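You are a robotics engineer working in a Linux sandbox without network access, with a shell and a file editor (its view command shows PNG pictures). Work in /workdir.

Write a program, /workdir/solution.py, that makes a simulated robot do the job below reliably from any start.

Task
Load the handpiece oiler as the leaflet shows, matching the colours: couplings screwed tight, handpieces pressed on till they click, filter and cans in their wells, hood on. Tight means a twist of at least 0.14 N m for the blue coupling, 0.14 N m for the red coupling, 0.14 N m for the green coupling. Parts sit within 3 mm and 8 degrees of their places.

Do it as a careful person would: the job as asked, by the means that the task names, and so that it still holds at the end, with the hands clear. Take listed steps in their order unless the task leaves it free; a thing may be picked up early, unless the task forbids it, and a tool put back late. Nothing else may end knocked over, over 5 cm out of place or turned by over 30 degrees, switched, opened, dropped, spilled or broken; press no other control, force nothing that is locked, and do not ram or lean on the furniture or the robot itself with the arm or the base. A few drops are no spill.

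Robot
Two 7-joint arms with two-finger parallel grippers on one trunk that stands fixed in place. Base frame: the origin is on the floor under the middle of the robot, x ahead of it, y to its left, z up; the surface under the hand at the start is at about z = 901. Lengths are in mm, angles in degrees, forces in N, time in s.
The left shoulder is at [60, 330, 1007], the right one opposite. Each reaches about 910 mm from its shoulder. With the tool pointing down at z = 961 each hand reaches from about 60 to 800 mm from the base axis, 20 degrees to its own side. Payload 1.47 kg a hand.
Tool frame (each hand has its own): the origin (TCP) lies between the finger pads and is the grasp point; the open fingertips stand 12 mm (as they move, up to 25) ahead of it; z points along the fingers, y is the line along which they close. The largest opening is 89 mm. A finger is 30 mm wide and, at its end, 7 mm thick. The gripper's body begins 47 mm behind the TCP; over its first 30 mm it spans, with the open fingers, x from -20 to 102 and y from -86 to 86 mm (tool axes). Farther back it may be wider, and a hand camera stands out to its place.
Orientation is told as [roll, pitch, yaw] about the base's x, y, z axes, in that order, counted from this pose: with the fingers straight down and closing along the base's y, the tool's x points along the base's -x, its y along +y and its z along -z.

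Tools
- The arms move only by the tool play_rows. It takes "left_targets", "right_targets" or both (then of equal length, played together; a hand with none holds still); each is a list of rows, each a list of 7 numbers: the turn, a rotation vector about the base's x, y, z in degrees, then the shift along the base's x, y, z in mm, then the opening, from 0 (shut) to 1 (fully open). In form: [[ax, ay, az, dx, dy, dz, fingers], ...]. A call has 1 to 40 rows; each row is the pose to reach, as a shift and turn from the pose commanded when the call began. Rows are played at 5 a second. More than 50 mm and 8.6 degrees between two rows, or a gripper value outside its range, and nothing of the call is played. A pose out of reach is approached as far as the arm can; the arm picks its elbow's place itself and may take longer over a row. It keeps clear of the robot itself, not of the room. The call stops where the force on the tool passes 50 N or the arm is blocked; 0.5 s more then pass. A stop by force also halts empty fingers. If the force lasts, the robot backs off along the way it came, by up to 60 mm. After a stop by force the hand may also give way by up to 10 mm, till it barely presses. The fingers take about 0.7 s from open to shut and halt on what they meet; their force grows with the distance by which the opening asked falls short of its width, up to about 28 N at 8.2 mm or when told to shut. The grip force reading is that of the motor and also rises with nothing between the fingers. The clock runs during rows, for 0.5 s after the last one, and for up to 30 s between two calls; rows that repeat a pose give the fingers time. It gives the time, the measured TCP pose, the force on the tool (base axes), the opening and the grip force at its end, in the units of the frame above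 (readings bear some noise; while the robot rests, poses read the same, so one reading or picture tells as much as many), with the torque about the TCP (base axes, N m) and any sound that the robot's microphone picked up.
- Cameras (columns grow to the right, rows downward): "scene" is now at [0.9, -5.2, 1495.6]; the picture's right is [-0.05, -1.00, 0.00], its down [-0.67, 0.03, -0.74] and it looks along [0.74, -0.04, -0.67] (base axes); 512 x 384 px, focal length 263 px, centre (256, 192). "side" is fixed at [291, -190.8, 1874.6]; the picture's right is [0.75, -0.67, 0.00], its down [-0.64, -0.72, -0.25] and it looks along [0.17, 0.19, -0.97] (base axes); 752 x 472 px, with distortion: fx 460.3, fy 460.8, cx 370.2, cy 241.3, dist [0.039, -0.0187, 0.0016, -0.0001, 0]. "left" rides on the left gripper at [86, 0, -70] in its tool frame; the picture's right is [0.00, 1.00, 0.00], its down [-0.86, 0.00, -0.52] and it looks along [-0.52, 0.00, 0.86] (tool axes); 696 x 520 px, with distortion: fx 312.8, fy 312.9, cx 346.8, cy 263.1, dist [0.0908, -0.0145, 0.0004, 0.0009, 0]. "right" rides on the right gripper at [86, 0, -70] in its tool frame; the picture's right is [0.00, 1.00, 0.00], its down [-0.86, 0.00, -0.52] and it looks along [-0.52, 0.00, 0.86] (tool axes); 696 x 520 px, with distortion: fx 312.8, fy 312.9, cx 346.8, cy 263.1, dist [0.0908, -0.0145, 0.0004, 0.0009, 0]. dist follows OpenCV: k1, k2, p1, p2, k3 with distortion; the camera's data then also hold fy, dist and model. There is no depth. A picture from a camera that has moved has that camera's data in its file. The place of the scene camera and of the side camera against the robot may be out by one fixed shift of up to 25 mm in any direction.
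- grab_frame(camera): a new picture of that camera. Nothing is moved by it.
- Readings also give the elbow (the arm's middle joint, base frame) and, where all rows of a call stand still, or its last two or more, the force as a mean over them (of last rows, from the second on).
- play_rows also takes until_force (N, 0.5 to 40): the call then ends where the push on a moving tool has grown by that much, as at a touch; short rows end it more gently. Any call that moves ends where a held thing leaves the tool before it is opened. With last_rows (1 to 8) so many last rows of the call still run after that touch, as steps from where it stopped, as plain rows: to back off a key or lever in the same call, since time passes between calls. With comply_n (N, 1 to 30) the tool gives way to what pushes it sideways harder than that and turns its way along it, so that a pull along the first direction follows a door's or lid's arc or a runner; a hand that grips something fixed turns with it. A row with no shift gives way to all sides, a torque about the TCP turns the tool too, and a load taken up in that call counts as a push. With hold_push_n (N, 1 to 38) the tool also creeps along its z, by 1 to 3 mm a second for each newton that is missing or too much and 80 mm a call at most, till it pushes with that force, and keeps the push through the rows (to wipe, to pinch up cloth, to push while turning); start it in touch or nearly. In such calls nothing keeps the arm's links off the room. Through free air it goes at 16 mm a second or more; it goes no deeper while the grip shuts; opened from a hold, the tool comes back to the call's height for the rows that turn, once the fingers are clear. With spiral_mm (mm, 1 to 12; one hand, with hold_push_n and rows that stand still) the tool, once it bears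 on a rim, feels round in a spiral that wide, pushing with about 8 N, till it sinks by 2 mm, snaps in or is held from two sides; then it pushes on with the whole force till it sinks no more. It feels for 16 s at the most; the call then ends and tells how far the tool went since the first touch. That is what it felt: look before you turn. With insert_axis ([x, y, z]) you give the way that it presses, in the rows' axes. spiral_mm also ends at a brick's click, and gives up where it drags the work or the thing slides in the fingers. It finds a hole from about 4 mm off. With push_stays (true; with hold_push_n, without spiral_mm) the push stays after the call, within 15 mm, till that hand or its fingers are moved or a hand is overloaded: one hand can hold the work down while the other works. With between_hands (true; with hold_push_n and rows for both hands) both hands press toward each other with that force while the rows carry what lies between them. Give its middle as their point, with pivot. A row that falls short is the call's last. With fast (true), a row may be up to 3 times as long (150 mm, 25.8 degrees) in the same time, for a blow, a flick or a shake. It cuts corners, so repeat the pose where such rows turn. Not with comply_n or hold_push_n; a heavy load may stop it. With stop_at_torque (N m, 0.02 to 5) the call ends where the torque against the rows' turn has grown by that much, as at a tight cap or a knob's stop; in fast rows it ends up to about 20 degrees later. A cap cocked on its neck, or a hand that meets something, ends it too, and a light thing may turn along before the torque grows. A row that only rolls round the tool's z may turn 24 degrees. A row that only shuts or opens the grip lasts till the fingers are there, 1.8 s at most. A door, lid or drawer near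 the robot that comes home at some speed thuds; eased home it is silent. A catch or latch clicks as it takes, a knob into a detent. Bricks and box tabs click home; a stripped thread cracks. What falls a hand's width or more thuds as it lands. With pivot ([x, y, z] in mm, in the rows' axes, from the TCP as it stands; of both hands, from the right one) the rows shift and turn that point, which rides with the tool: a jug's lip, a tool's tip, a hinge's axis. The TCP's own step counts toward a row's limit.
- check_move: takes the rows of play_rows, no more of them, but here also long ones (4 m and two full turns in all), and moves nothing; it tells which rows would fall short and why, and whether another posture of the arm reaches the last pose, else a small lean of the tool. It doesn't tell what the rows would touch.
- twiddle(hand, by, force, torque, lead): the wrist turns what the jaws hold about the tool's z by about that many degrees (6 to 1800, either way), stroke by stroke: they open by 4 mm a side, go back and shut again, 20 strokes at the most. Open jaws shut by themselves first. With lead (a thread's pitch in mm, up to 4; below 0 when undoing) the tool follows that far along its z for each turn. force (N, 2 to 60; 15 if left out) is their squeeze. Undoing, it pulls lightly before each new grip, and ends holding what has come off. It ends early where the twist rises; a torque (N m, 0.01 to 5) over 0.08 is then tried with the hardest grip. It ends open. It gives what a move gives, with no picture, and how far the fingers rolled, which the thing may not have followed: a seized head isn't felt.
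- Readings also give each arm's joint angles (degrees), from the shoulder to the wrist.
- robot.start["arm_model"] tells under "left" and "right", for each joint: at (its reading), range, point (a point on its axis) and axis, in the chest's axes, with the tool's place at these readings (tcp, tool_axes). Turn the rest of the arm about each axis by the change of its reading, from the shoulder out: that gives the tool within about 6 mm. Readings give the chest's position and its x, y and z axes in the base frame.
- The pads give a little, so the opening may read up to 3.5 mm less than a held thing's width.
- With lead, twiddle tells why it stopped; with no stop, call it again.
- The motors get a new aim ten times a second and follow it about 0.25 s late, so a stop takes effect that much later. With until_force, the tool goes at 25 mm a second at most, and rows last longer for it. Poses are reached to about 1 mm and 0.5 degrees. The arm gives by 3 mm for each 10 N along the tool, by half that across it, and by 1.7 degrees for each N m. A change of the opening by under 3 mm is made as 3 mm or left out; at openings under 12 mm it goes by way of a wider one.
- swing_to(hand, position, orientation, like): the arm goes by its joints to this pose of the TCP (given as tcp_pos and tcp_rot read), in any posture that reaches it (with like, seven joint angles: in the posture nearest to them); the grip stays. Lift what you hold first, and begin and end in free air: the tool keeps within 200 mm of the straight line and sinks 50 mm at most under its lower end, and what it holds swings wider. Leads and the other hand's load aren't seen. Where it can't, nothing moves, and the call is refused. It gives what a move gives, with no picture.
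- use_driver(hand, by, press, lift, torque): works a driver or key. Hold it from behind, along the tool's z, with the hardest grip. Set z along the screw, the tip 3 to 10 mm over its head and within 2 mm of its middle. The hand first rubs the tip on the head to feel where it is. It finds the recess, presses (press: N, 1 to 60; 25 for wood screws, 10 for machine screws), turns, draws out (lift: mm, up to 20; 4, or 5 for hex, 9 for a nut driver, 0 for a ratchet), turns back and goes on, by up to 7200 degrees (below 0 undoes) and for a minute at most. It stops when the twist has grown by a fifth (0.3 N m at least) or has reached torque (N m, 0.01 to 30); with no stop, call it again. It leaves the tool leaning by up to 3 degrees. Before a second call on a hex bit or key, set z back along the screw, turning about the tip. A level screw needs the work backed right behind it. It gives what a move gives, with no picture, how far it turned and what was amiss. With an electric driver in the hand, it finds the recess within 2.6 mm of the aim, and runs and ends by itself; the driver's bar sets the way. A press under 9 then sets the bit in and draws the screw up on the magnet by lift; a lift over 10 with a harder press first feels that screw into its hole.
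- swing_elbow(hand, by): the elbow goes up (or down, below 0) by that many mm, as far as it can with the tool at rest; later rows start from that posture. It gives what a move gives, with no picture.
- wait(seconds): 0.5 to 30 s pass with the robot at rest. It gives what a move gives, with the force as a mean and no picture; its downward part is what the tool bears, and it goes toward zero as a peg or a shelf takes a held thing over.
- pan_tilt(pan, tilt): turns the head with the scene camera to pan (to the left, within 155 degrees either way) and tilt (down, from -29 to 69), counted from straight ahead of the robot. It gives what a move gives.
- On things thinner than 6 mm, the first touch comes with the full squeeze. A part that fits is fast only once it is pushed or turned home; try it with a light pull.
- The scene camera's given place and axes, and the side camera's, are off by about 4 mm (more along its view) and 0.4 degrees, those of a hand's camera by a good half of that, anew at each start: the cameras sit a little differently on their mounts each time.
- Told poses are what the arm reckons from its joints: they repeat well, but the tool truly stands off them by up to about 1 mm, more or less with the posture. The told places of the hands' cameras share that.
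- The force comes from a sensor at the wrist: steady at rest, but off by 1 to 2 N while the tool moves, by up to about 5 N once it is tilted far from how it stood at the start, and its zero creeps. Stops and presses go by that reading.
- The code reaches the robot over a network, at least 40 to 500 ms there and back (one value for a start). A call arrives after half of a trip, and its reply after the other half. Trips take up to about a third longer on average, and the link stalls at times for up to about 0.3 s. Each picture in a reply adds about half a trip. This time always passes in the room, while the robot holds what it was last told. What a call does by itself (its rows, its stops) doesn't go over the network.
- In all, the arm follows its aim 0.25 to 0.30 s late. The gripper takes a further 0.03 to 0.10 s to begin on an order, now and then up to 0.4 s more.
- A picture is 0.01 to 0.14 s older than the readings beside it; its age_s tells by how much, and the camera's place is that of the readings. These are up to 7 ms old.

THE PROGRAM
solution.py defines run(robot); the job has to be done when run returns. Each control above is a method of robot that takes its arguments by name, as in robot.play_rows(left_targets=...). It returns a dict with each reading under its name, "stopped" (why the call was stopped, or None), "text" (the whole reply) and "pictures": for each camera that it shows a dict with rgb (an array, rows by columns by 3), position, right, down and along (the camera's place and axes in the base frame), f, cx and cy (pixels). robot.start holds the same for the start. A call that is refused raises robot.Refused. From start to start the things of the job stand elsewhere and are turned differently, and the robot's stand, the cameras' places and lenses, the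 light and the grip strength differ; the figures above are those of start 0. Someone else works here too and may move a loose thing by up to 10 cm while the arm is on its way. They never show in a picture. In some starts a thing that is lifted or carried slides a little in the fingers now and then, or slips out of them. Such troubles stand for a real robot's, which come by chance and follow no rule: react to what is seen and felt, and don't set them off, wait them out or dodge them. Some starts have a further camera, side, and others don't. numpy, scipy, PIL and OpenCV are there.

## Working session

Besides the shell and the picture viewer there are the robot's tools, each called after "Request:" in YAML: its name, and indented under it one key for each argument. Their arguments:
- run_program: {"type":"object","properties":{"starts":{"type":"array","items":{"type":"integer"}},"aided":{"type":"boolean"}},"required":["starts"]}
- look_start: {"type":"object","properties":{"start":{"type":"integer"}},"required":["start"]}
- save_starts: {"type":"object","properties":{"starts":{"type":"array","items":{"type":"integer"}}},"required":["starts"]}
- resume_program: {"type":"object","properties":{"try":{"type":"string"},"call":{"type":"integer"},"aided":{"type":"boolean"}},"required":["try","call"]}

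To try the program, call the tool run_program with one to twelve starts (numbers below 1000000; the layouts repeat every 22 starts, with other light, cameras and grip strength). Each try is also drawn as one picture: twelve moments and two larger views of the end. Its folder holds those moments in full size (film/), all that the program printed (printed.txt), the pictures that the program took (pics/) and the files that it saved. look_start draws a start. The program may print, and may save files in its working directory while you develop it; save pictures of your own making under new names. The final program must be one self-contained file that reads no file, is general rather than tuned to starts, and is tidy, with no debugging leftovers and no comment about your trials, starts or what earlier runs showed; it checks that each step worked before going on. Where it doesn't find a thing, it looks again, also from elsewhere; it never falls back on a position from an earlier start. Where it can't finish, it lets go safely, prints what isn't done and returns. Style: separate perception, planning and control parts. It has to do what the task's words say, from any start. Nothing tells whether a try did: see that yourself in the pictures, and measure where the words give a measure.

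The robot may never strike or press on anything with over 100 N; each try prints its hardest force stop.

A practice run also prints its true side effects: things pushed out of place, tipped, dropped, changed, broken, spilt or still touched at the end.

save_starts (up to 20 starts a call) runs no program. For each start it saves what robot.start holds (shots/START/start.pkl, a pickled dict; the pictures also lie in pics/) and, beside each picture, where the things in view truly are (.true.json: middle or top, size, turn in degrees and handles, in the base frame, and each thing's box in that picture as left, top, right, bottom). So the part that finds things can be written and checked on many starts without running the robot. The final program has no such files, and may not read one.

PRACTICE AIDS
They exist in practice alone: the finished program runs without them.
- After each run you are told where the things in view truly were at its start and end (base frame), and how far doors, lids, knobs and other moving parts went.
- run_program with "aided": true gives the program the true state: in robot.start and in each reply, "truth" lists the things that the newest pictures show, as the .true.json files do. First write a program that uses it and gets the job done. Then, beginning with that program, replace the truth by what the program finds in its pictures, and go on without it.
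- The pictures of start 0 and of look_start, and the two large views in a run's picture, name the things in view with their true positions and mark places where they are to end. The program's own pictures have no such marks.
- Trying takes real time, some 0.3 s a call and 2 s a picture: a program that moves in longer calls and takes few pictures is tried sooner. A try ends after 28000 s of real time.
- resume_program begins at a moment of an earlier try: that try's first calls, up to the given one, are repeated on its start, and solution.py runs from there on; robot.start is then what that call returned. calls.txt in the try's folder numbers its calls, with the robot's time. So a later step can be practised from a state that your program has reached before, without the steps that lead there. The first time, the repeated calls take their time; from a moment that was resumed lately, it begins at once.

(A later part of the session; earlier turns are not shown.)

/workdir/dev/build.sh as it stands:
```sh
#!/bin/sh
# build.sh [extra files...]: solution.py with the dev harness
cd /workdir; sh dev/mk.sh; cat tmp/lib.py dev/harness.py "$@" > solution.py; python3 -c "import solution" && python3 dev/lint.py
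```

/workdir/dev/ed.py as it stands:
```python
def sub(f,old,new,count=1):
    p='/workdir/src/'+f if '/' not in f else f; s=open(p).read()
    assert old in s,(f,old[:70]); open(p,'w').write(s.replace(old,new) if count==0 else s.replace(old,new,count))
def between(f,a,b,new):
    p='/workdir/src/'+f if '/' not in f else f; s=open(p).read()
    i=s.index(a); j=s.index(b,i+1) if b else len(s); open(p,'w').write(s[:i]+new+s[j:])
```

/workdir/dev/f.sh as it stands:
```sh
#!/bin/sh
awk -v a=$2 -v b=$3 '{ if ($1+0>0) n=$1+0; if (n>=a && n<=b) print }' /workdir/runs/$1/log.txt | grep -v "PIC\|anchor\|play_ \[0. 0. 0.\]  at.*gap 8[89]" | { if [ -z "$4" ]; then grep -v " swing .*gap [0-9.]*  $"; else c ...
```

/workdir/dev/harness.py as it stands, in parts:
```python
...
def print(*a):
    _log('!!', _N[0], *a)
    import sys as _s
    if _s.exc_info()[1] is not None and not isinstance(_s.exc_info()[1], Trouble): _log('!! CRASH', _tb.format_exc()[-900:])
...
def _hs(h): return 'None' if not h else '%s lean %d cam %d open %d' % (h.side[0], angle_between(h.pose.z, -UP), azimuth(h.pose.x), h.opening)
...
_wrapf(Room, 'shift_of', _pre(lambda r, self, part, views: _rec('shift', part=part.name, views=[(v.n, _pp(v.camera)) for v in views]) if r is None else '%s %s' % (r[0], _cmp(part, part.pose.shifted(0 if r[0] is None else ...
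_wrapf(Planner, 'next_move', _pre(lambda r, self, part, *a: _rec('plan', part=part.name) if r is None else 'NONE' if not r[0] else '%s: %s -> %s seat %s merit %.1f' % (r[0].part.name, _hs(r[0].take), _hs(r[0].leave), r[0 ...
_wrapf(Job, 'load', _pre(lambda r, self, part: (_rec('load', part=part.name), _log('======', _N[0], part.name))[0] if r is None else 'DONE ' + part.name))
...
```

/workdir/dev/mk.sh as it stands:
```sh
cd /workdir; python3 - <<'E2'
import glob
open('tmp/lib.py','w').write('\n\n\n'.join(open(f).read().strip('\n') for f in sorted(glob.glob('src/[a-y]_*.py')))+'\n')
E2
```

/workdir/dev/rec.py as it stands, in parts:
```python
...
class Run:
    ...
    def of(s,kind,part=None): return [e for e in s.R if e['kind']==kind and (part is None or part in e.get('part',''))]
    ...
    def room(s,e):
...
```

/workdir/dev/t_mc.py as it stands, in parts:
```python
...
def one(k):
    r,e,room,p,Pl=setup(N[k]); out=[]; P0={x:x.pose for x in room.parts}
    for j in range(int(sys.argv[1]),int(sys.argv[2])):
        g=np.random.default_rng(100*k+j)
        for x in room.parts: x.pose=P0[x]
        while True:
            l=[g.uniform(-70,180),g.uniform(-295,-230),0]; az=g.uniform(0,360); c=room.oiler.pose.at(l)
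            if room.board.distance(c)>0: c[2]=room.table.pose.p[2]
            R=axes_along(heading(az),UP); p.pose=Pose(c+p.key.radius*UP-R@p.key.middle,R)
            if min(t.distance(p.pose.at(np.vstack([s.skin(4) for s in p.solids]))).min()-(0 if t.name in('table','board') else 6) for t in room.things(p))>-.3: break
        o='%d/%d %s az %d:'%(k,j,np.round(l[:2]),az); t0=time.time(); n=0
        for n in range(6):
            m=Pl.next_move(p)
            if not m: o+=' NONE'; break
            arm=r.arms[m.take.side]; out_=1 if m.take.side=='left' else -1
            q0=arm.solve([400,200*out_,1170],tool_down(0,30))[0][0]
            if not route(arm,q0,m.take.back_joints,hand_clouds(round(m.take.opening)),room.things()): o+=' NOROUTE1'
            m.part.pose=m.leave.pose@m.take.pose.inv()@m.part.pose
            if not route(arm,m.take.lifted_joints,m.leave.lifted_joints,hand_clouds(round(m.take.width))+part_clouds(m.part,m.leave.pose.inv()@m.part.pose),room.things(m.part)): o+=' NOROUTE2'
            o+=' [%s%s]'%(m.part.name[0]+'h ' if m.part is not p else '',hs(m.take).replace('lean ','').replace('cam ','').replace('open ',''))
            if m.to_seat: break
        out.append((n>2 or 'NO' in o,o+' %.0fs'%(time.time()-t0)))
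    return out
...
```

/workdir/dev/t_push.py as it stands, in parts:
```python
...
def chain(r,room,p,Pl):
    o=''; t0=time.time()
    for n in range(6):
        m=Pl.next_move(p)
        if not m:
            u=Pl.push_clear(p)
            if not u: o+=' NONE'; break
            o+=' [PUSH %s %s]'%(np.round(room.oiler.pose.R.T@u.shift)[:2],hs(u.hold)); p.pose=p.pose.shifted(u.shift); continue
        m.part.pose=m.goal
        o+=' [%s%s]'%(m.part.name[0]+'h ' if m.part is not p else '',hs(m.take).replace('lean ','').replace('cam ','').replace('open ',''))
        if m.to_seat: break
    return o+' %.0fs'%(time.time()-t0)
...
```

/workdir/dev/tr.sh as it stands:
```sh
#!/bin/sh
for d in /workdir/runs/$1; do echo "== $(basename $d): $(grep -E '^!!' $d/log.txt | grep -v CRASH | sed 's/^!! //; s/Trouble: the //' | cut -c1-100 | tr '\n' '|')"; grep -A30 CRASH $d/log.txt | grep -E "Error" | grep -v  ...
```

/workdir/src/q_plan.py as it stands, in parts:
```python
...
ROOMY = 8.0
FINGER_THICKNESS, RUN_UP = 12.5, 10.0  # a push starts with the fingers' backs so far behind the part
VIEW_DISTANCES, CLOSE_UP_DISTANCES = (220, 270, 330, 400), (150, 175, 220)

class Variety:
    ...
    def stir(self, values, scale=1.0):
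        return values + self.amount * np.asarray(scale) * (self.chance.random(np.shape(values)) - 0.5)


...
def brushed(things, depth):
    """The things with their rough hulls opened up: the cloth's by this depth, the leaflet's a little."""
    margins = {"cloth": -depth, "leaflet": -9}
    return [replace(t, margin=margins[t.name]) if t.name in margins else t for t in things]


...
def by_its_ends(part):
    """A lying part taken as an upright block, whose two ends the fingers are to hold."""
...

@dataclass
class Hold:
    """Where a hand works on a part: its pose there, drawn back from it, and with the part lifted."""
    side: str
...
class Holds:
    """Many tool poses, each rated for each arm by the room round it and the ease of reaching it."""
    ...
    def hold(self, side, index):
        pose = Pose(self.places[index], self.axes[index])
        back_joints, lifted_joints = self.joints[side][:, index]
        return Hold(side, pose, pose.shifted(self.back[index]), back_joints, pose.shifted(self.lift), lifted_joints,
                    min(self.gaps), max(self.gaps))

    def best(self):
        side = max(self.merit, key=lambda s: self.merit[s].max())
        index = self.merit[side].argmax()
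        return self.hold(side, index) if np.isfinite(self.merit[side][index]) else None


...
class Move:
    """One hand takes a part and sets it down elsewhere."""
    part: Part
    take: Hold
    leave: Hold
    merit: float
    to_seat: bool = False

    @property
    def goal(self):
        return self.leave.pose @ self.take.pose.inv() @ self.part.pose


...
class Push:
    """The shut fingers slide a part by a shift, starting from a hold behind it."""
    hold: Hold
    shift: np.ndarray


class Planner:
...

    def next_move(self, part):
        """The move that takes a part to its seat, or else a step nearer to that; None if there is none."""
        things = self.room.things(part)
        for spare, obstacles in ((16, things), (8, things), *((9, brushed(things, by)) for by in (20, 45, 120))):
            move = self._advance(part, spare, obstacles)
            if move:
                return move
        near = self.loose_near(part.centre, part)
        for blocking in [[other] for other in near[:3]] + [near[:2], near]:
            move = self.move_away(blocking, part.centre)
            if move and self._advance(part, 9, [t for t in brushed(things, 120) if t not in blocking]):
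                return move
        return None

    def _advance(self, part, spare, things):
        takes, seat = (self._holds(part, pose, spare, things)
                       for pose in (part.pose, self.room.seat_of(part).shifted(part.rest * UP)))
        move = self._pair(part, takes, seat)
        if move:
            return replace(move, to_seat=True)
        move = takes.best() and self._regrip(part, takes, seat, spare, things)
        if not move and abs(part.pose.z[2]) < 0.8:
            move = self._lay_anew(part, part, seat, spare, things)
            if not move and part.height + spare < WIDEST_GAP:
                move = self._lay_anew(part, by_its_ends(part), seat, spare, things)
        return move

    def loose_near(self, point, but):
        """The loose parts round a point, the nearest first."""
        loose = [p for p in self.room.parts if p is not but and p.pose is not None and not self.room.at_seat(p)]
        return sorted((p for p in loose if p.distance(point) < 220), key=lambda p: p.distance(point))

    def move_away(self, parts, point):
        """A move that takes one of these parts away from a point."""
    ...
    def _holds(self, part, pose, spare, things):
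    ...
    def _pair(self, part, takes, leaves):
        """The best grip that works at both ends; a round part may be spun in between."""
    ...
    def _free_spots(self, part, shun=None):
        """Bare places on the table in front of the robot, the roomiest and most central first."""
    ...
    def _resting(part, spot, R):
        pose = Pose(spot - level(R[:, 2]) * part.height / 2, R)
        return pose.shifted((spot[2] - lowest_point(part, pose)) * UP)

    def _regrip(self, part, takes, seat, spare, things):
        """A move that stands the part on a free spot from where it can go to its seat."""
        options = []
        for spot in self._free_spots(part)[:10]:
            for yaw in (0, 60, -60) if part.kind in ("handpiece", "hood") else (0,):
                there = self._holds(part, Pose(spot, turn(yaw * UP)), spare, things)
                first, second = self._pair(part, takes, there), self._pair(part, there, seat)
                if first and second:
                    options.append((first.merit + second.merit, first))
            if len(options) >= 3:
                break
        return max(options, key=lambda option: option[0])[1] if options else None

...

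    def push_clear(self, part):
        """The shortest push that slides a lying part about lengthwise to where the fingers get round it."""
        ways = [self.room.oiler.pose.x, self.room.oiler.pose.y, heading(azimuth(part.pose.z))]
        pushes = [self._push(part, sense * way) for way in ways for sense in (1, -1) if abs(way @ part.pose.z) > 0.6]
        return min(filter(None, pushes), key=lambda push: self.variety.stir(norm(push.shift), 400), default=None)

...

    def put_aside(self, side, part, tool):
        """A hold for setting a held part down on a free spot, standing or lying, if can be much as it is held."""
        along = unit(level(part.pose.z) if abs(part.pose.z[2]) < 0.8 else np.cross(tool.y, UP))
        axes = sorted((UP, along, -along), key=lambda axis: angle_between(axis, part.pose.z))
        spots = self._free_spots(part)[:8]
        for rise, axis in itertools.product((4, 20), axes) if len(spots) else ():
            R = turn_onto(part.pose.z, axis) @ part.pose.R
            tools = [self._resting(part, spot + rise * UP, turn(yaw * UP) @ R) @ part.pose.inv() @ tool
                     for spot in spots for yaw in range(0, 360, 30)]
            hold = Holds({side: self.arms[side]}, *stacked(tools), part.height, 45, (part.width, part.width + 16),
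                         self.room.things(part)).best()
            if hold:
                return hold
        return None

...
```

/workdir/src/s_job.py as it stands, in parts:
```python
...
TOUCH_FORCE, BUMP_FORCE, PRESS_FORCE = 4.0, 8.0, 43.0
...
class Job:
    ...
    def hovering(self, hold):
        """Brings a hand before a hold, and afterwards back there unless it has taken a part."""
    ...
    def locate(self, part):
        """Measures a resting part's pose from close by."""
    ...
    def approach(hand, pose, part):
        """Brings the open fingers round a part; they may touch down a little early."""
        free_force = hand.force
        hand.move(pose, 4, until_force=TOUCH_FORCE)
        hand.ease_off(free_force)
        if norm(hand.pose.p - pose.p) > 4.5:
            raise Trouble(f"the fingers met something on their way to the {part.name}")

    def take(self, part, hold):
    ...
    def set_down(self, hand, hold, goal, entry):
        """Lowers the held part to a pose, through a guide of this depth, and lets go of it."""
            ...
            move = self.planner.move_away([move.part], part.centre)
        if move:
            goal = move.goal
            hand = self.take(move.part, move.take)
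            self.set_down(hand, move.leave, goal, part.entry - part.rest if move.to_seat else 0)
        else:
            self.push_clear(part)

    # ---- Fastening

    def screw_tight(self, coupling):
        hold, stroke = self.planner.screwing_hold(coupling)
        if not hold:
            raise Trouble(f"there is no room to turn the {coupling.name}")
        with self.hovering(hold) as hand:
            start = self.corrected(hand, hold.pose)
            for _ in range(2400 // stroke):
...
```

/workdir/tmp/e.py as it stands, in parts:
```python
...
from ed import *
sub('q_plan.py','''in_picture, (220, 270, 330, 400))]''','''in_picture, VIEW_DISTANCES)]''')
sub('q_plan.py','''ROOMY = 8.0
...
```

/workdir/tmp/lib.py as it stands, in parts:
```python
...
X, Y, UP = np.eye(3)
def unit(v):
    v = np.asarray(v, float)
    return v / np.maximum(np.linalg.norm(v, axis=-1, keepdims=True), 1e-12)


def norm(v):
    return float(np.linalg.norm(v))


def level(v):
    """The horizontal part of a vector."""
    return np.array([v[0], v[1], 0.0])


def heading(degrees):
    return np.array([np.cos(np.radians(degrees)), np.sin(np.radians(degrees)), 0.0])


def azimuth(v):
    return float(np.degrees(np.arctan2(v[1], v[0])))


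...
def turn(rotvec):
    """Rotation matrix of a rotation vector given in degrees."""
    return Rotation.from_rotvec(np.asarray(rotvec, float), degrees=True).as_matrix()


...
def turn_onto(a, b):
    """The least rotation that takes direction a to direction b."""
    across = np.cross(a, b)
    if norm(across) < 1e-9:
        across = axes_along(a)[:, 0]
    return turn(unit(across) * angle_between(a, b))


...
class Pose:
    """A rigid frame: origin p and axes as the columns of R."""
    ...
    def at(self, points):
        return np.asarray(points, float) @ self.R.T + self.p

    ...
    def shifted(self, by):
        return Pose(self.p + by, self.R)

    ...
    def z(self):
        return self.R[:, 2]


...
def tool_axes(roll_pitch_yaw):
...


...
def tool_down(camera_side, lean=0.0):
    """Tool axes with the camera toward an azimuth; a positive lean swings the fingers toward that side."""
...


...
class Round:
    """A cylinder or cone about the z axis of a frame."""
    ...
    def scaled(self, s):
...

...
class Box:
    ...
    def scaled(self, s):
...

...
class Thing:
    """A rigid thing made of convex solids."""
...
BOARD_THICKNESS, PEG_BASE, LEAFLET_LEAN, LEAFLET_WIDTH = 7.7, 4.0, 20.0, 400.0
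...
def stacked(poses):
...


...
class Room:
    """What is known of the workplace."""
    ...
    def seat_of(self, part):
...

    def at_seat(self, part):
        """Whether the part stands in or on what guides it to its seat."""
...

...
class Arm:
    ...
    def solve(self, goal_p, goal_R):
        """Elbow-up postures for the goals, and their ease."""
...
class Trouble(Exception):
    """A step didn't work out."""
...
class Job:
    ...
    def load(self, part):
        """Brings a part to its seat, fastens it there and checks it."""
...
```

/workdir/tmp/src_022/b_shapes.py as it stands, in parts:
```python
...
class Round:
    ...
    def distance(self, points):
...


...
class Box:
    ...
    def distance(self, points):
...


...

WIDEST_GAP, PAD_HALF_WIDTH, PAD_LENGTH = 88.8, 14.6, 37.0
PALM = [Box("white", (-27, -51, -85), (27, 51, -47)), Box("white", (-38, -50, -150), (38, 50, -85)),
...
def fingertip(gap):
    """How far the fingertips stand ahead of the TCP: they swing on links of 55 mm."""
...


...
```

```bash
cd /workdir; python3 - <<'E'
import sys; sys.path[:0]=['dev']
from ed import *
sub('q_plan.py','''FINGER_THICKNESS, RUN_UP = 12.5, 10.0  # a push starts with the fingers' backs so far behind the part
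''','''RUN_UP = 10.0  # how far behind a part the fingers start a push
''')
sub('q_plan.py','''    hold: Hold
    shift: np.ndarray
''','''    part: Part
    hold: Hold
    shift: np.ndarray
''')
between('q_plan.py','    def next_move(self','    def loose_near','''    def next_move(self, part):
        """The move that takes a part to its seat, or else a move or push that leads to that; None if there is none."""
        things = self.room.things(part)
        for spare, obstacles in ((16, things), (8, things), (9, brushed(things, 20)), (9, brushed(things, 45))):
            move = self._advance(part, spare, obstacles)
            if move:
                return move
        return (self._making_room(part, partial(self._advance, part, 9), brushed(things, 120))
                or self._making_room(part, partial(self._push_clear, part), brushed(things, 20)))

    def _making_room(self, part, plan, things):
        """What a plan for a part gives among these things, or else a move that takes a loose part out of its way."""
        move, near = plan(things), self.loose_near(part.centre, part)
        for blocking in [[other] for other in near[:3]] + [near[:2], near]:
            if not move and blocking and plan([t for t in things if t not in blocking]):
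                move = self.move_away(blocking, part.centre)
        return move

    def _advance(self, part, spare, things):
        takes, seat = (self._holds(part, pose, spare, things)
                       for pose in (part.pose, self.room.seat_of(part).shifted(part.rest * UP)))
        move = self._pair(part, takes, seat)
        if move:
            return replace(move, to_seat=True)
        stands = itertools.tee(self._stands(part, seat, spare, things), 3)
        move = takes.best() and self._regrip(part, takes, stands[0])
        if not move and abs(part.pose.z[2]) < 0.8:
            move = self._lay_anew(part, part, seat, stands[1], spare, things)
            if not move and part.height + spare < WIDEST_GAP:
                move = self._lay_anew(part, by_its_ends(part), seat, stands[2], spare, things)
        return move

''')
between('q_plan.py','    def _regrip(self','    def put_aside','''    def _stands(self, part, seat, spare, things):
        """Holds on the part as it stands on free spots, each with the merit of the move from there to its seat."""
        for spot in self._free_spots(part)[:10]:
            for yaw in (0, 60, -60) if part.kind in ("handpiece", "hood") else (0,):
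                there = self._holds(part, Pose(spot, turn(yaw * UP)), spare, things)
                onward = self._pair(part, there, seat)
                if onward:
                    yield there, onward.merit

    def _regrip(self, part, takes, stands):
        """A move that brings the part to one of these stands."""
        moves = ((self._pair(part, takes, there), onward) for there, onward in stands)
        rated = (replace(move, merit=move.merit + onward) for move, onward in moves if move)
        return max(itertools.islice(rated, 4), key=lambda move: move.merit, default=None)

    def _lay_anew(self, part, held, seat, stands, spare, things):
        """A move that lays a lying part on a free spot, if can be so that it can go on to its seat or to a stand.

        held is the part as the fingers are to take it.
        """
        takes = self._holds(held, held.pose, spare, things)
        shoulders = sorted((arm.shoulder for arm in self.arms.values()), key=lambda at: norm(at - seat.places[0]))
        flat = turn_onto(part.pose.z, unit(level(part.pose.z))) @ held.pose.R
        options = []
        for askew, spot, shoulder in itertools.product((0, 50, -50, 110, -110), self._free_spots(part)[:6], shoulders):
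            if not takes.best() or len(options) > 14:
                break
            spin = turn((azimuth(shoulder - spot) + askew - azimuth(part.pose.z)) * UP)
            move = self._pair(held, takes, self._holds(held, self._resting(held, spot, spin @ flat), spare, things))
            if move:
                move = replace(move, part=part)
                there = self._holds(part, move.goal, spare, things)
                if self._pair(part, there, seat):
                    return move
                options.append((move, there))
        options.sort(key=lambda option: -option[0].merit)
        for stand, _ in stands if options else ():
            for move, there in options:
                if self._pair(part, there, stand):
                    return move
        return options[0][0] if options else None

    def _push_clear(self, part, things):
        """The shortest push that slides a lying part about lengthwise to where the fingers get round it."""
        lines = [self.room.oiler.pose.x, self.room.oiler.pose.y, heading(azimuth(part.pose.z))]
        ways = [sense * line for line in lines for sense in (1, -1) if abs(line @ part.pose.z) > 0.6]
        pushes = filter(None, (self._push(part, way, things) for way in ways))
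        return min(pushes, key=lambda push: self.variety.stir(norm(push.shift), 400), default=None)

    def _push(self, part, way, things):
        skin = part.pose.at(np.vstack([solid.skin() for solid in part.solids]))
        places, axes, quality = pushing_poses(skin[skin @ way < min(skin @ way) + 3].mean(0), way)
        holds = Holds(self.arms, places - RUN_UP * way, axes, 60, 0, (0,), things + [part])
        holds.merit = {side: merit + quality for side, merit in holds.merit.items()}
        for shift in np.outer(range(15, 210, 15), way):
            usable = np.isfinite(list(holds.merit.values())).any(0)
            for side, merit in Holds(self.arms, places + shift, axes, 60, 0, (0,), things, usable).merit.items():
                holds.merit[side][np.isinf(merit)] = -np.inf
            if not holds.best() or min(thing.distance(skin + shift).min() for thing in things) < -3:
                break
            if all(self._holds(part, part.pose.shifted(shift - short * way), 12, things).best() for short in (10, 0)):
                return Push(part, holds.best(), shift)
        return None

''')
sub('q_plan.py','''@dataclass
class Hold:
''','''def pushing_poses(point, way):
    """Tool poses at which the shut fingers bear on a point from behind, with how surely each of them does so."""
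    across, tools, quality = np.cross(UP, way), [], []
    for side, sideways, forward in itertools.product(range(0, 360, 90), range(-30, 31, 10), range(-30, 31, 15)):
        upright = tool_down(azimuth(way) + side)
        foremost = upright.T @ way * [PAD_HALF_WIDTH, FINGER_THICKNESS, 0] + fingertip(0) * UP
        R = turn(sideways * way) @ turn(forward * across) @ upright
        for aside, depth in itertools.product(range(-12, 13, 4), (2, 6)):
            if side % 180 or abs(aside) < 10:
                tools.append(Pose(point + aside * across - depth * UP - R @ foremost, R))
                quality.append(depth / 10 - abs(aside) / 15 + 0.4 * bool(side % 180))
    return (*stacked(tools), np.array(quality))


@dataclass
class Hold:
''')
sub('b_shapes.py','WIDEST_GAP, PAD_HALF_WIDTH, PAD_LENGTH = 88.8, 14.6, 37.0','WIDEST_GAP, PAD_HALF_WIDTH, PAD_LENGTH, FINGER_THICKNESS = 88.8, 14.6, 37.0, 12.5')
between('s_job.py','    def push_clear(self','    # ---- Fastening','''    def slide(self, push):
        part, run_up = push.part, RUN_UP * unit(push.shift)
        with self.hovering(push.hold) as hand:
            self.approach(hand, push.hold.pose, part)
            touching = hand.aim.shifted(run_up)
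            hand.move(touching.shifted(push.shift), 4, until_force=TOUCH_FORCE)
            part.pose = part.pose.shifted(hand.aim.p - touching.p)
            hand.move(hand.aim.shifted(-run_up))

    def advance(self, part):
        """Moves a part to its seat, or does what has to come before that."""
        self.locate(part)
        if self.room.at_seat(part):
            return
        move = self.planner.next_move(part)
        if move and move.part is not part:
            self.locate(move.part)
            move = self.planner.move_away([move.part], part.centre)
        if not move:
            raise Trouble(f"there is no way to get hold of the {part.name}")
        if isinstance(move, Push):
            self.slide(move)
        else:
            goal = move.goal
            hand = self.take(move.part, move.take)
            self.set_down(hand, move.leave, goal, part.entry - part.rest if move.to_seat else 0)

''')
sub('/workdir/dev/t_push.py','''        if not m:
            u=Pl.push_clear(p)
            if not u: o+=' NONE'; break
''','''        if not m: o+=' NONE'; break
        if isinstance(m,Push):
            u=m
''')
sub('/workdir/dev/harness.py',"""'NONE' if not r[0] else '%s: %s -> %s seat""","""'NONE' if not r[0] else 'PUSH %s %s' % (r[0].shift, _hs(r[0].hold)) if isinstance(r[0], Push) else '%s: %s -> %s seat""")
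E
sh dev/mk.sh; python3 dev/lint.py; timeout 570 python3 dev/t_push.py 2,7,13,14,21,24,30,34,35,36,11,1
```

```text
lint done
2 310 cleaner can front t -57 az -94: [PUSH [ 5. 60.] l lean 0 cam -91 open 0 w 0] [r 17 -89 59 w 43] 33s
7 315 oil can left t 44 az -179: [sh l 19 -1 56 w 46] [PUSH [-45.   0.] l lean 9 cam 88 open 0 w 0] [l 9 -1 60 w 44] 63s
13 322 oil can left t 43 az 5: [PUSH [-75.  -0.] l lean 41 cam 82 open 0 w 0] [l 9 -2 61 w 45] [r 19 45 61 w 45] 34s
14 323 red handpiece right t 50 az 161: NONE 21s
21 308 green handpiece right t -57 az 158: [r 29 -25 26 w 18] [l 60 -57 34 w 18] [r 0 45 34 w 18] 36s
24 311 red handpiece right t 62 az 177: NONE 30s
30 317 blue handpiece right t -54 az 168: [PUSH [-75.   0.] r lean 14 cam 75 open 0 w 0] [r 60 -25 36 w 20] [r 9 45 36 w 20] 24s
34 322 blue handpiece right t 55 az 0: [PUSH [-150.   -0.] r lean 17 cam 82 open 0 w 0] [r 0 172 36 w 20] [l 40 -130 36 w 20] 48s
35 323 blue handpiece right t 57 az -17: NONE 30s
36 324 red handpiece right t -13 az -3: [mh r 0 29 41 w 31] [PUSH [-75.   4.] r lean 9 cam 0 open 0 w 0] [r 0 0 36 w 20] [r 10 122 36 w 20] 64s
11 319 red handpiece right t -65 az 14: [r 0 22 37 w 21] [l 50 -57 37 w 21] [r 9 29 37 w 21] 34s
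1 309 red handpiece right t 62 az -176: [PUSH [45.  0.] r lean 0 cam 92 open 0 w 0] [r 19 -173 34 w 18] [r 0 45 34 w 18] 36s
```

```bash
cd /workdir; python3 - <<'E'
import sys; sys.path[:0]=['/workdir/dev']
from rec import *
r=Run('022_start320'); room=r.room(r.of('plan')[-1])
pegs=[t.pose.p.round(1).tolist() for t in room.fixed if t.name=='peg']
open('dev/resume.py','w').write(f'''
MOST_TROUBLES = 5
def _pegs(self):
    peg = [Round("clear", -PEG_BASE, 0, 12).scaled(self.scale), Round("clear", 0, 18, 5).scaled(self.scale)]
    self.fixed += [Thing("peg", peg, Pose(p), margin=0) for p in {pegs}]
    for p in self.parts:
        if self.at_seat(p) or p.kind not in ("coupling", "handpiece") or p.name == "green handpiece": p.done = p.fastened = True
Room.add_pegs = _pegs
''')
print(pegs)
E
sh dev/build.sh dev/resume.py; sed -n 455,462p runs/022_start320/calls.txt | cut -c1-150
```

```text
[[659.6, -183.1, 904.5], [654.2, -244.7, 904.5], [648.8, -306.2, 904.5]]
lint done
455 999.2 s play_rows
456 1001.6 s swing_to
457 1003.2 s swing_to
458 1004.6 s swing_to
459 1007.2 s swing_to
460 1008.3 s wait
461 1008.4 s grab_frame
462 1010.5 s swing_to
```

Request:
resume_program:
  try: "022_start320"
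  call: 458
  aided: true

```text
start 320: the program ran to its end; ended at 1637 s after 291 calls; force stops 0; side effects: none; picture: runs/023_start320/film.png
truly, at the start (base frame, mm): oil can middle [640.0, 116.0, 956.0], turned -95.0 degrees; cleaner can middle [484.0, 337.0, 913.0], turned -175.0 degrees; mist filter middle [683.0, 254.0, 927.0], turned 2.0 degrees; splash hood middle [739.0, 163.0, 972.0], turned -95.0 degrees; blue coupling middle [503.0, -247.0, 913.0], turned 110.0 degrees; blue-ringed handpiece middle [662.0, -186.0, 950.0], turned -120.0 degrees; red coupling middle [510.0, -82.0, 912.0], turned -17.0 degrees; red-ringed handpiece middle [657.0, -246.0, 950.0], turned -95.0 degrees; green coupling middle [610.0, -293.0, 913.0], turned 100.0 degrees; green-ringed handpiece middle [651.0, -307.0, 950.0], turned -70.0 degrees; folded scrub top middle [618.0, -519.0, 921.0]; folded scrub top middle [612.0, -513.0, 902.0]
truly, at the end (base frame, mm): oil can middle [639.0, 116.0, 956.0], turned -95.0 degrees; cleaner can middle [484.0, 337.0, 913.0], turned -175.0 degrees; mist filter middle [683.0, 254.0, 927.0], turned 2.0 degrees; splash hood middle [739.0, 163.0, 972.0], turned -95.0 degrees; blue coupling middle [608.0, 19.0, 960.0], turned 83.0 degrees; blue-ringed handpiece middle [611.0, 19.0, 1005.0], turned -95.0 degrees; red coupling middle [603.0, -36.0, 960.0], turned 67.0 degrees; red-ringed handpiece middle [616.0, -146.0, 911.0], turned -100.0 degrees; green coupling middle [598.0, -91.0, 960.0], turned 85.0 degrees; green-ringed handpiece middle [651.0, -307.0, 950.0], turned -70.0 degrees; folded scrub top middle [618.0, -519.0, 921.0]; folded scrub top middle [612.0, -513.0, 902.0]
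```

```bash
cd /workdir; sh dev/tr.sh '023_*'; sh dev/f.sh 023_start320 30 110
```

```text
== 023_start320: 122 Trouble: there is no way to get hold of the blue coupling.|165 Trouble: there is no way to get hold of the blue coupling.|207 Trouble: there is no way to get hold of the blue coupling.|247 Trouble: there is no way to get hold of the blue coupling.|289 Trouble: there is no way to get hold of the blue coupling.|291 Not loaded: blue coupling, red handpiece, green handpiece, mist filter, cleaner can, oil can, sp|291 calls 291 sim 1637 s real 796 s cpu 364 done 3|
 find_mount [87.3 1. -71.2] 0.17
 find_oiler (array([639.6 -38.6 899.9]) -4.8 np.float64(0.957))
 find_surroundings [('cloth' ([640. -39. 900.]) ([-160. -640. -8.]) ([206. -340. 37.])) ('cloth' ([640. -39. 900.]) ([-106. 392. -8.]) ([146. 662. 37.])) ('leaflet' ([791. -51. 892.]) ([0. -230. 0.]) 
 find splash hood foot [737.9 163.1 899.9] tilt 0.0 az 0 yaw -5.5 | TRUE(33) err [-1.1 0.1 -1.1] tilt 0 yaw -5
 find cleaner can foot [489.2 282.8 913.8] tilt 90.0 az 95 yaw 95.2 | TRUE(33) err [0.2 0.6 0.8] tilt 91 yaw -85
 find oil can foot [639.6 116.5 899.9] tilt 0.0 az 0 yaw -0.0 | TRUE(33) err [0.6 0.5 -1.1] tilt 0 yaw -5
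 find_part sure 0.00
 find_part sure 0.43
 find blue handpiece None
 find red handpiece foot [661.6 -152. 913.3] tilt 90.0 az 172 yaw 82.0 | TRUE(33) err [-0.2 1.3 5.1] tilt 95 yaw -10
 find green handpiece foot [649. -306.7 903.7] tilt 0.0 az 0 yaw 14.0 | TRUE(33) err [0.8 1. 0.1] tilt 0 yaw 20
 find mist filter foot [683.7 254.4 899.9] tilt 0.0 az 0 yaw 0.0 | TRUE(33) err [0.7 0.4 -0.5] tilt 0 yaw 92
 find_part sure 0.00
 find_part sure 0.40
 find blue coupling None
 find_part sure 0.00
 find_part sure 0.36
 find red coupling None
 find_part sure 0.00
 find_part sure 0.27
 find green coupling None
 find_part sure 0.00
 find_part sure 0.43
 find blue handpiece None
 find_part sure 0.00
 find_part sure 0.40
 find blue coupling None
 find_part sure 0.00
 find_part sure 0.36
 find red coupling None
 find_part sure 0.00
 find_part sure 0.27
 find green coupling None
 find_seated sure 0.44
 find_part sure 0.00
 find_part sure 0.43
 find blue handpiece foot [607.1 20.5 958.8] tilt 0.0 az 0 yaw -4.0 seatoff [-1. 0.7 0.5] | TRUE(33) err [-1. 1.3 0.2] tilt 0 yaw -5
 find_seated sure 0.04
 find_part sure 0.00
 find_part sure 0.08
 find blue coupling None
 find_seated sure 0.70
 find red coupling foot [603.6 -35.7 943.1] tilt 0.0 az -90 yaw -4.8 seatoff [0.2 -0.1 0. ] | TRUE(33) err [0.6 0.3 -0.2] tilt 0 yaw 157
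 find_seated sure 0.49
 find green coupling foot [598.7 -91. 943.1] tilt 0.0 az -62 yaw -4.8 seatoff [-0. -0.1 0. ] | TRUE(33) err [0.7 0. -0.2] tilt 0 yaw 175
 find_part sure 0.00
 find_part sure 0.08
 find blue coupling None
 find_seated sure 0.04
 find_part sure 0.00
 find_part sure 0.08
 find blue coupling None
 find_part sure 0.36
 find_part sure 0.17
 find blue coupling None
 find_seated sure 0.00
 find_part sure 0.36
 find_part sure 0.17
 find blue coupling None
 find_part sure 0.00
 find_part sure 0.00
 find blue coupling None
 find_seated sure 0.00
 find_part sure 0.00
 find_part sure 0.00
 find blue coupling None
 route NONE [-38.4 -60.6 6.8 136.9 -164.6 -74.8 -18.7] [-10.3 -22.7 -0. 116.4 2.6 116.2 5.3]
 route NONE [-38.4 -60.6 6.8 136.9 -164.6 -74.8 -18.7] [-13.9 -50.4 -0. 132. 8.2 111.1 33.2]
 route NONE [-38.4 -60.6 6.8 136.9 -164.6 -74.8 -18.7] [-7.1 -41.6 0. 131.1 14.9 88.4 97.8]
 route NONE [-38.4 -60.6 6.8 136.9 -164.6 -74.8 -18.7] [-12.3 -27.2 -0. 119.3 8.2 100.5 33.3]
 route NONE [-38.4 -60.6 6.8 136.9 -164.6 -74.8 -18.7] [-10.2 -45.8 -0. 134. 14.1 86.8 109.7]
 find_part sure 0.00
 find_part sure 0.00
 find blue coupling None
 find_seated sure 0.25
 find_part sure 0.00
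 find_part sure 0.00
 find blue coupling None
 route NONE [-38.4 -60.6 6.8 136.9 -164.6 -74.8 -18.7] [-38.9 -35.5 0. 112.2 0.7 93.3 -3.8]
60 1125 r play_ [-10.4 2.8 40. ] uf8 at [205.6 -340.6 1140.6] F [-0.6 0.2 -0.3] gap 88.7 
 route NONE [-38.9 -58.6 5.9 129. -165.4 -80.7 -18. ] [-38.9 -35.5 0. 112.2 0.7 93.3 -3.8]
61 1130 r play_ [-10.4 2.8 40. ] uf8 at [195.2 -338.5 1181.2] F [-0.6 0.3 -0.2] gap 88.7 
 find_part sure 0.00
 find_part sure 0.00
 find blue coupling None
 find_seated sure 0.00
 find_part sure 0.00
 find_part sure 0.00
 find blue coupling None
 find_part sure 0.00
 find_part sure 0.00
 find blue coupling None
 find_seated sure 0.00
 find_part sure 0.00
 find_part sure 0.00
 find blue coupling None
 find_part sure 0.00
 find_part sure 0.00
 find blue coupling None
 find_seated sure 0.12
 find_part sure 0.00
 find_part sure 0.00
 find blue coupling None
 find_part sure 0.00
 find_part sure 0.00
 find blue coupling None
 find_seated sure 0.00
 find_part sure 0.00
 find_part sure 0.00
 find blue coupling None
```

```bash
cd /workdir; sh dev/f.sh 023_start320 48 66 all | grep -v find; sh dev/f.sh 023_start320 108 123 | grep -v "find_part"| tail -12; cat src/p_kin.py | sed -n 1,115p
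```

```text
48 1082 r swing at [391.3 -414.4 1101.9] q [-6 -3 0 98 -11 113 -23] gap 88.7 
51 1087 r swing at [345.0 -464.0 1109.7] q [-17 -55 1 146 -15 63 -148] gap 88.7 
54 1091 r swing at [341.7 -260.4 1101.0] q [15 -36 -1 127 0 89 -120] gap 88.7 
57 1099 r swing at [216.0 -343.6 1101.2] q [-38 -61 7 137 -165 -75 -19] gap 88.7 
 route NONE [-38.4 -60.6 6.8 136.9 -164.6 -74.8 -18.7] [-10.3 -22.7 -0. 116.4 2.6 116.2 5.3]
 route NONE [-38.4 -60.6 6.8 136.9 -164.6 -74.8 -18.7] [-13.9 -50.4 -0. 132. 8.2 111.1 33.2]
 route NONE [-38.4 -60.6 6.8 136.9 -164.6 -74.8 -18.7] [-7.1 -41.6 0. 131.1 14.9 88.4 97.8]
 route NONE [-38.4 -60.6 6.8 136.9 -164.6 -74.8 -18.7] [-12.3 -27.2 -0. 119.3 8.2 100.5 33.3]
 route NONE [-38.4 -60.6 6.8 136.9 -164.6 -74.8 -18.7] [-10.2 -45.8 -0. 134. 14.1 86.8 109.7]
 route NONE [-38.4 -60.6 6.8 136.9 -164.6 -74.8 -18.7] [-38.9 -35.5 0. 112.2 0.7 93.3 -3.8]
60 1125 r play_ [-10.4 2.8 40. ] uf8 at [205.6 -340.6 1140.6] F [-0.6 0.2 -0.3] gap 88.7 
 route NONE [-38.9 -58.6 5.9 129. -165.4 -80.7 -18. ] [-38.9 -35.5 0. 112.2 0.7 93.3 -3.8]
61 1130 r play_ [-10.4 2.8 40. ] uf8 at [195.2 -338.5 1181.2] F [-0.6 0.3 -0.2] gap 88.7 
62 1134 r swing at [208.0 -323.5 1106.6] q [-28 -45 5 130 -166 -85 3] gap 88.7 
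63 1135 r swing at [437.4 -311.0 1244.5] q [-30 -41 4 127 -124 -42 2] gap 88.7 
64 1137 r swing at [480.8 -498.6 1390.9] q [-32 -38 2 124 -84 4 3] gap 88.7 
65 1139 r swing at [378.8 -648.0 1285.9] q [-34 -34 1 122 -41 48 1] gap 88.7 
66 1141 r swing at [306.6 -517.8 1128.4] q [-37 -31 -1 119 0 92 0] gap 88.7 
 find blue coupling None
 find_seated sure 0.53
 find blue coupling foot [608.1 20. 953.4] tilt 0.0 az 79 yaw -4.8 seatoff [0.1 0.3 10.3] | TRUE(115) err [0.1 1. 10.1] tilt 0 yaw 173
====== 115 blue coupling
 find_seated sure 0.61
 find blue coupling foot [608.1 19.9 952.5] tilt 0.0 az -51 yaw -4.8 seatoff [0.1 0.1 9.4] | TRUE(122) err [0.1 0.9 9.2] tilt 0 yaw 173
 next_move NONE
!! 122 Trouble: there is no way to get hold of the blue coupling.
# ======================================================================================
# Planning
# ======================================================================================

class Arm:
    """Kinematics of one arm, from the model that the robot tells."""

    REACH_WEIGHT = 250.0

    def __init__(self, model, chest):
        self.zero = np.array(model["at"], float)
        self.low, self.high = np.array(model["range"], float).T
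        self.points = chest.at(model["point"])
        self.axes = unit(np.array(model["axis"], float) @ chest.R.T)
        x, _, z = np.array(model["tool_axes"], float) @ chest.R.T
        self.tool = Pose(chest.at(model["tcp"]), axes_along(z, x))
        self.shoulder = self.points[0]
        self.skew = np.array([np.cross(np.eye(3), a) for a in self.axes])
        self.skew2 = self.skew @ self.skew

    def forward(self, q):
        """For postures (n, 7): the joints' points and axes, and the tool's place and axes."""
        angles = np.radians(np.atleast_2d(q) - self.zero)
        n = len(angles)
        turns = (np.eye(3) + np.sin(angles)[..., None, None] * self.skew
                 + (1 - np.cos(angles))[..., None, None] * self.skew2)
        R, t = np.tile(np.eye(3), (n, 1, 1)), np.zeros((n, 3))
        points, axes = np.empty((n, 7, 3)), np.empty((n, 7, 3))
        for i in range(7):
            points[:, i] = R @ self.points[i] + t
            axes[:, i] = R @ self.axes[i]
            R = R @ turns[:, i]
            t = points[:, i] - R @ self.points[i]
        return points, axes, R @ self.tool.p + t, R @ self.tool.R

    def pose(self, q):
        _, _, p, R = self.forward(q)
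        return Pose(p[0], R[0])

    def _linearised(self, q, goal_p, goal_R):
        points, axes, p, R = self.forward(q)
        J = np.concatenate([np.cross(axes, p[:, None] - points) / self.REACH_WEIGHT, axes], 2).transpose(0, 2, 1)
        twist = Rotation.from_matrix(goal_R @ R.transpose(0, 2, 1)).as_rotvec()
        return J, np.concatenate([(goal_p - p) / self.REACH_WEIGHT, twist], 1)

    def _stepped(self, q, goal_p, goal_R, steps, free=(1,) * 7):
        q = np.array(q, float)
        for _ in range(steps):
            J, error = self._linearised(q, goal_p, goal_R)
            J = J * free
            error *= np.minimum(1, 0.45 / np.maximum(np.linalg.norm(error, axis=1, keepdims=True), 1e-9))
            gram = J @ J.transpose(0, 2, 1) + (1e-3 + 0.1 * (error ** 2).sum(1))[:, None, None] * np.eye(6)
            q += np.degrees((J.transpose(0, 2, 1) @ np.linalg.solve(gram, error[..., None]))[..., 0])
        return q

    def track(self, q, goal_p, goal_R, steps=6):
        """Postures that reach the goals with the least joint travel from q, and how easy each is.

        The ease is below 0 where a goal is missed, and grows with the distance from limits and singular postures.
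        """
        q = self._stepped(q, goal_p, goal_R, steps)
        return q, self.ease(q, goal_p, goal_R)

    def ease(self, q, goal_p, goal_R):
        J, error = self._linearised(q, goal_p, goal_R)
        agility = np.sqrt(np.maximum(np.linalg.eigvalsh(J @ J.transpose(0, 2, 1))[:, 0], 0))
        room = np.minimum(q - self.low, self.high - q).min(1)
        ease = np.minimum((agility - 0.09) / 0.15, (room - 6) / 25)
        return np.where(np.linalg.norm(error, axis=1) < 0.006, np.minimum(ease, 1), -1.0)

    def allows(self, q):
        return ((q > self.low + 3) & (q < self.high - 3)).all(1)

    def raised(self, q, degrees):
        """The posture with the whole arm swung upward at the shoulder."""
        points, axes, tool, _ = self.forward(q)
        return q + degrees * np.sign(np.cross(axes[0, 1], tool[0] - points[0, 1])[2]) * np.eye(7)[1]

    def solve(self, goal_p, goal_R):
        """Elbow-up postures for the goals, and their ease."""
        goal_p, goal_R = np.atleast_2d(goal_p), np.reshape(goal_R, (-1, 3, 3))
        q, ease = self._solved(goal_p, goal_R, [0, 10, 0, 90, 0, 80, 0])
        awkward = np.flatnonzero(((ease < 0) | (np.abs(q[:, 4]) > 90)) & (goal_R[:, 2, 2] > -0.75))
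        if len(awkward):
            other, other_ease = self._solved(goal_p[awkward], goal_R[awkward], [0, 10, 0, 125, 0, -35, 0])
            bent, other_bent = (np.abs(a[:, 4]) + np.abs(a[:, 5] - 80) for a in (q[awkward], other))
            better = np.where(ease[awkward] < 0, other_bent < 200, (other_ease >= 0) & (other_bent < bent))
            q[awkward[better]], ease[awkward[better]] = other[better], other_ease[better]
        return q, ease

    def _solved(self, goal_p, goal_R, seed):
        wrist = goal_p - 247 * goal_R[:, :, 2] - self.shoulder
        q = np.tile(np.array(seed, float), (len(goal_p), 1))
        q[:, 0] = np.sign(self.axes[0, 2]) * np.degrees(np.arctan2(wrist[:, 1], wrist[:, 0]))
        _, axes, _, R = self.forward(q)
        rest = Rotation.from_matrix(goal_R @ R.transpose(0, 2, 1)).as_quat()
        q[:, 6] = wrap(np.degrees(2 * np.arctan2((rest[:, :3] * axes[:, 6]).sum(1), rest[:, 3])))
        q = self._stepped(q, goal_p, goal_R, 12, free=(1, 1, 0, 1, 1, 1, 1))
        q[:, 6] = wrap(q[:, 6])
        return self.track(q, goal_p, goal_R, 3)

    def spine(self, q):
        """Points along the middle of the arm, from the shoulder to the wrist."""
        points, axes, _, _ = self.forward(q)
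        shoulder, upper, elbow, wrist = (points[:, i] for i in (1, 2, 3, 5))
        bend = wrist + axes[:, 4] * ((elbow - wrist) * axes[:, 4]).sum(1, keepdims=True)
        return np.stack([shoulder, upper, elbow, bend, wrist], 1)

    def balls(self, q):
        """Middles of balls of ARM_RADIUS that together enclose the arm."""
        shoulder, upper, elbow, bend, wrist = self.spine(q).transpose(1, 0, 2)
        return np.concatenate([np.linspace(shoulder, upper, 4, axis=1)[:, 1:], elbow[:, None],
                               np.linspace(bend, wrist, 8, axis=1)], 1)
```

```bash
cd /workdir; python3 - <<'E'
import glob,re,os
import numpy as np
n=0; Q=[]
for d in sorted(glob.glob('runs/01[6-9]*')+glob.glob('runs/02*')):
    f=d+'/log.txt'
    if not os.path.exists(f): continue
    for l in open(f):
        m=re.match(r'(\d+) \d+ (.) swing .*at \[([^]]*)\] \[([^]]*)\] q \[([^]]*)\]',l)
        if m:
            n+=1; q=np.array(m.group(5).split(),float); Q.append(q)
            if abs(q[4])>115 and q[5]<-30: print(os.path.basename(d),m.group(1),m.group(2),m.group(3),m.group(4),q)
Q=np.array(Q); print(n,np.percentile(Q,[0,0.1,1,50,99,99.9,100],axis=0).round())
E
grep -n "^57 " runs/023_start320/log.txt; python3 - <<'E'
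import pickle; d=pickle.load(open('/workdir/shots/0/start.pkl','rb')); print(d['arm_model']['right']['range'])
E
```

```text
017_start47 428 l 222.9, 193.7, 1339.8 0.2, 59.9, 135.2 [  -1.  -44.   -4.   99. -141.  -81.  140.]
017_start64 659 l 246.6, 203.9, 1326.9 0.1, 60.2, 135.2 [ -17.  -42.   -3.  104. -130.  -85.  127.]
020_start113 546 l 226.7, 193.8, 1340.5 0.5, 59.9, 135.3 [  -1.  -44.   -4.   99. -140.  -81.  140.]
020_start201 507 l 226.9, 193.6, 1340.4 0.2, 60.2, 135.1 [  -1.  -44.   -4.   99. -140.  -81.  140.]
021_start113 475 l 227.1, 195.8, 1341.0 -0.2, 60.3, 134.9 [  -1.  -44.   -4.   99. -141.  -80.  140.]
021_start311 485 l 221.8, 194.3, 1340.4 -0.2, 59.8, 134.8 [  -1.  -44.   -4.   99. -141.  -81.  140.]
021_start314 332 l 232.9, 170.8, 1336.8 0.0, 59.9, 150.1 [ -10.  -48.    7.   98. -146.  -76.  156.]
021_start314 333 l 315.5, 97.3, 1196.4 8.0, 70.3, 157.2 [ -14.  -62.   16.  141. -116.  -45.  130.]
022_start326 361 l 285.2, 189.6, 1335.5 -0.1, 60.2, 134.9 [ -22.  -37.    2.  100. -127.  -84.  126.]
022_start328 445 l 243.1, 205.6, 1331.0 0.0, 60.1, 135.2 [ -16.  -42.   -4.  103. -131.  -86.  127.]
023_start320 57 r 216.0, -343.6, 1101.2 -0.1, -30.1, -15.1 [ -38.  -61.    7.  137. -165.  -75.  -19.]
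023_start320 62 r 208.0, -323.5, 1106.6 11.0, -9.2, -27.7 [ -28.  -45.    5.  130. -166.  -85.    3.]
023_start320 63 r 437.4, -311.0, 1244.5 67.6, -27.9, -72.2 [ -30.  -41.    4.  127. -124.  -42.    2.]
19854 [[ -67.  -81.  -19.   24. -166.  -86. -168.]
 [ -41.  -64.  -12.   39. -120.  -45. -165.]
 [ -38.  -60.   -7.   45.  -90.   16. -158.]
 [  18.    2.    0.   91.    0.   81.    0.]
 [  52.   41.   11.  149.   65.  112.  158.]
 [  57.   51.   20.  163.   99.  129.  163.]
 [  62.   56.   77.  169.  105.  158.  172.]]
107:57 1099 r swing   at [216.0, -343.6, 1101.2] [-0.1, -30.1, -15.1] q [ -38  -61    7  137 -165  -75  -19] gap 88.7  
[[-175.0, 175.0], [-116.0, 118.0], [-175.0, 175.0], [-3.0, 181.0], [-175.0, 175.0], [-95.0, 178.0], [-175.0, 175.0]]
```

```bash
cd /workdir; grep -E "^(54[2-9]|55[0-4]) " runs/020_start113/log.txt | cut -c1-170; echo; grep -E "^(44[1-9]|45[0-3]) " runs/022_start328/log.txt | cut -c1-170; python3 - <<'E'
import sys; sys.path[:0]=['/workdir/dev']
from rec import *
r=Run('020_start113')
print(r.arms['left'].solve([226.7,193.8,1340.5],tool_axes([0.5,59.9,135.3])))
print(r.arms['right'].solve([216,-343.6,1101.2],tool_axes([0,-30,-15])))
E
```

```text
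543 PIC left
544 1094 l swing   at [581.7, 153.8, 1223.7] [11.0, -24.5, -125.1] q [  3  26   5  43  26 110  74] gap 88.8  
545 1097 l swing   at [424.1, 173.9, 1254.2] [26.0, -4.9, -156.4] q [ 10 -19  -2  95  24  93  37] gap 88.8  
546 1102 l swing   at [226.7, 193.8, 1340.5] [0.5, 59.9, 135.3] q [  -1  -44   -4   99 -140  -81  140] gap 88.8  
547 1106 l swing   at [334.5, 105.6, 1129.9] [-0.1, 60.2, 134.8] q [ 39 -66   0 166  16  21 -18] gap 88.8  
549 PIC left
551 PIC right
552 1110 r play_ [-0.9 -0.5  0.4] {'until_force': 8.0} at [539.3, 32.8, 1064.2] [0.0, 30.0, -178.9] F [1.4, -0.3, -0.6] [0.04, 0.23, 0.02] gap 21.2  
553 1116 r play_ [  0.    0.  -33.6] {'until_force': 4.0} at [539.5, 33.7, 1032.6] [-0.1, 30.2, -178.9] F [1.4, -0.2, 2.9] [0.04, 0.16, 0.02] gap 21.2  
554 1117 r play_ [0.  0.  2.1]  at [539.4, 33.6, 1032.7] [0.0, 30.0, -178.9] F [1.2, -0.4, 1.2] [0.04, 0.21, 0.01] gap 21.2  

442 PIC left
443 1090 l swing   at [581.3, 186.7, 1213.4] [12.1, -26.9, -111.0] q [ 2 12  0 67 29 96 78] gap 88.9  
444 1093 l swing   at [428.1, 198.6, 1244.3] [32.2, -7.7, -150.0] q [  8 -24  -5 103  29  88  38] gap 88.9  
445 1098 l swing   at [243.1, 205.6, 1331.0] [0.0, 60.1, 135.2] q [ -16  -42   -4  103 -131  -86  127] gap 88.9  
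446 1102 l swing   at [359.4, 126.9, 1120.0] [0.5, 60.0, 135.5] q [ 33 -63   0 165  30  21 -35] gap 88.9  
448 PIC left
450 PIC right
451 1108 r play_ [-1.2  0.9  0.2] {'until_force': 8.0} at [565.5, 55.2, 1051.4] [0.0, 30.1, -175.3] F [-0.3, 0.6, -1.0] [-0.02, -0.06, -0.05] gap 20.7  
452 1114 r play_ [  0.    0.  -33.3] {'until_force': 4.0} at [565.7, 55.3, 1020.4] [0.0, 30.1, -175.3] F [-0.5, 0.0, 0.6] [0.0, -0.08, -0.02] gap 20.7 stopped in row 28 (
453 1116 r play_ [0. 0. 0.]  at [565.7, 55.4, 1020.3] [0.0, 30.1, -175.3] F [-0.3, 0.3, 0.0] [0.02, -0.08, -0.03] gap 36.7  
(array([[  0.9, -72.9,  -0.9, 126.1,  37.7,  79.2, -35.1]]), array([1.]))
(array([[  30. ,  -90.9,    0. ,  152.7,  -20.8,   95.6, -141.2]]), array([0.8]))
```

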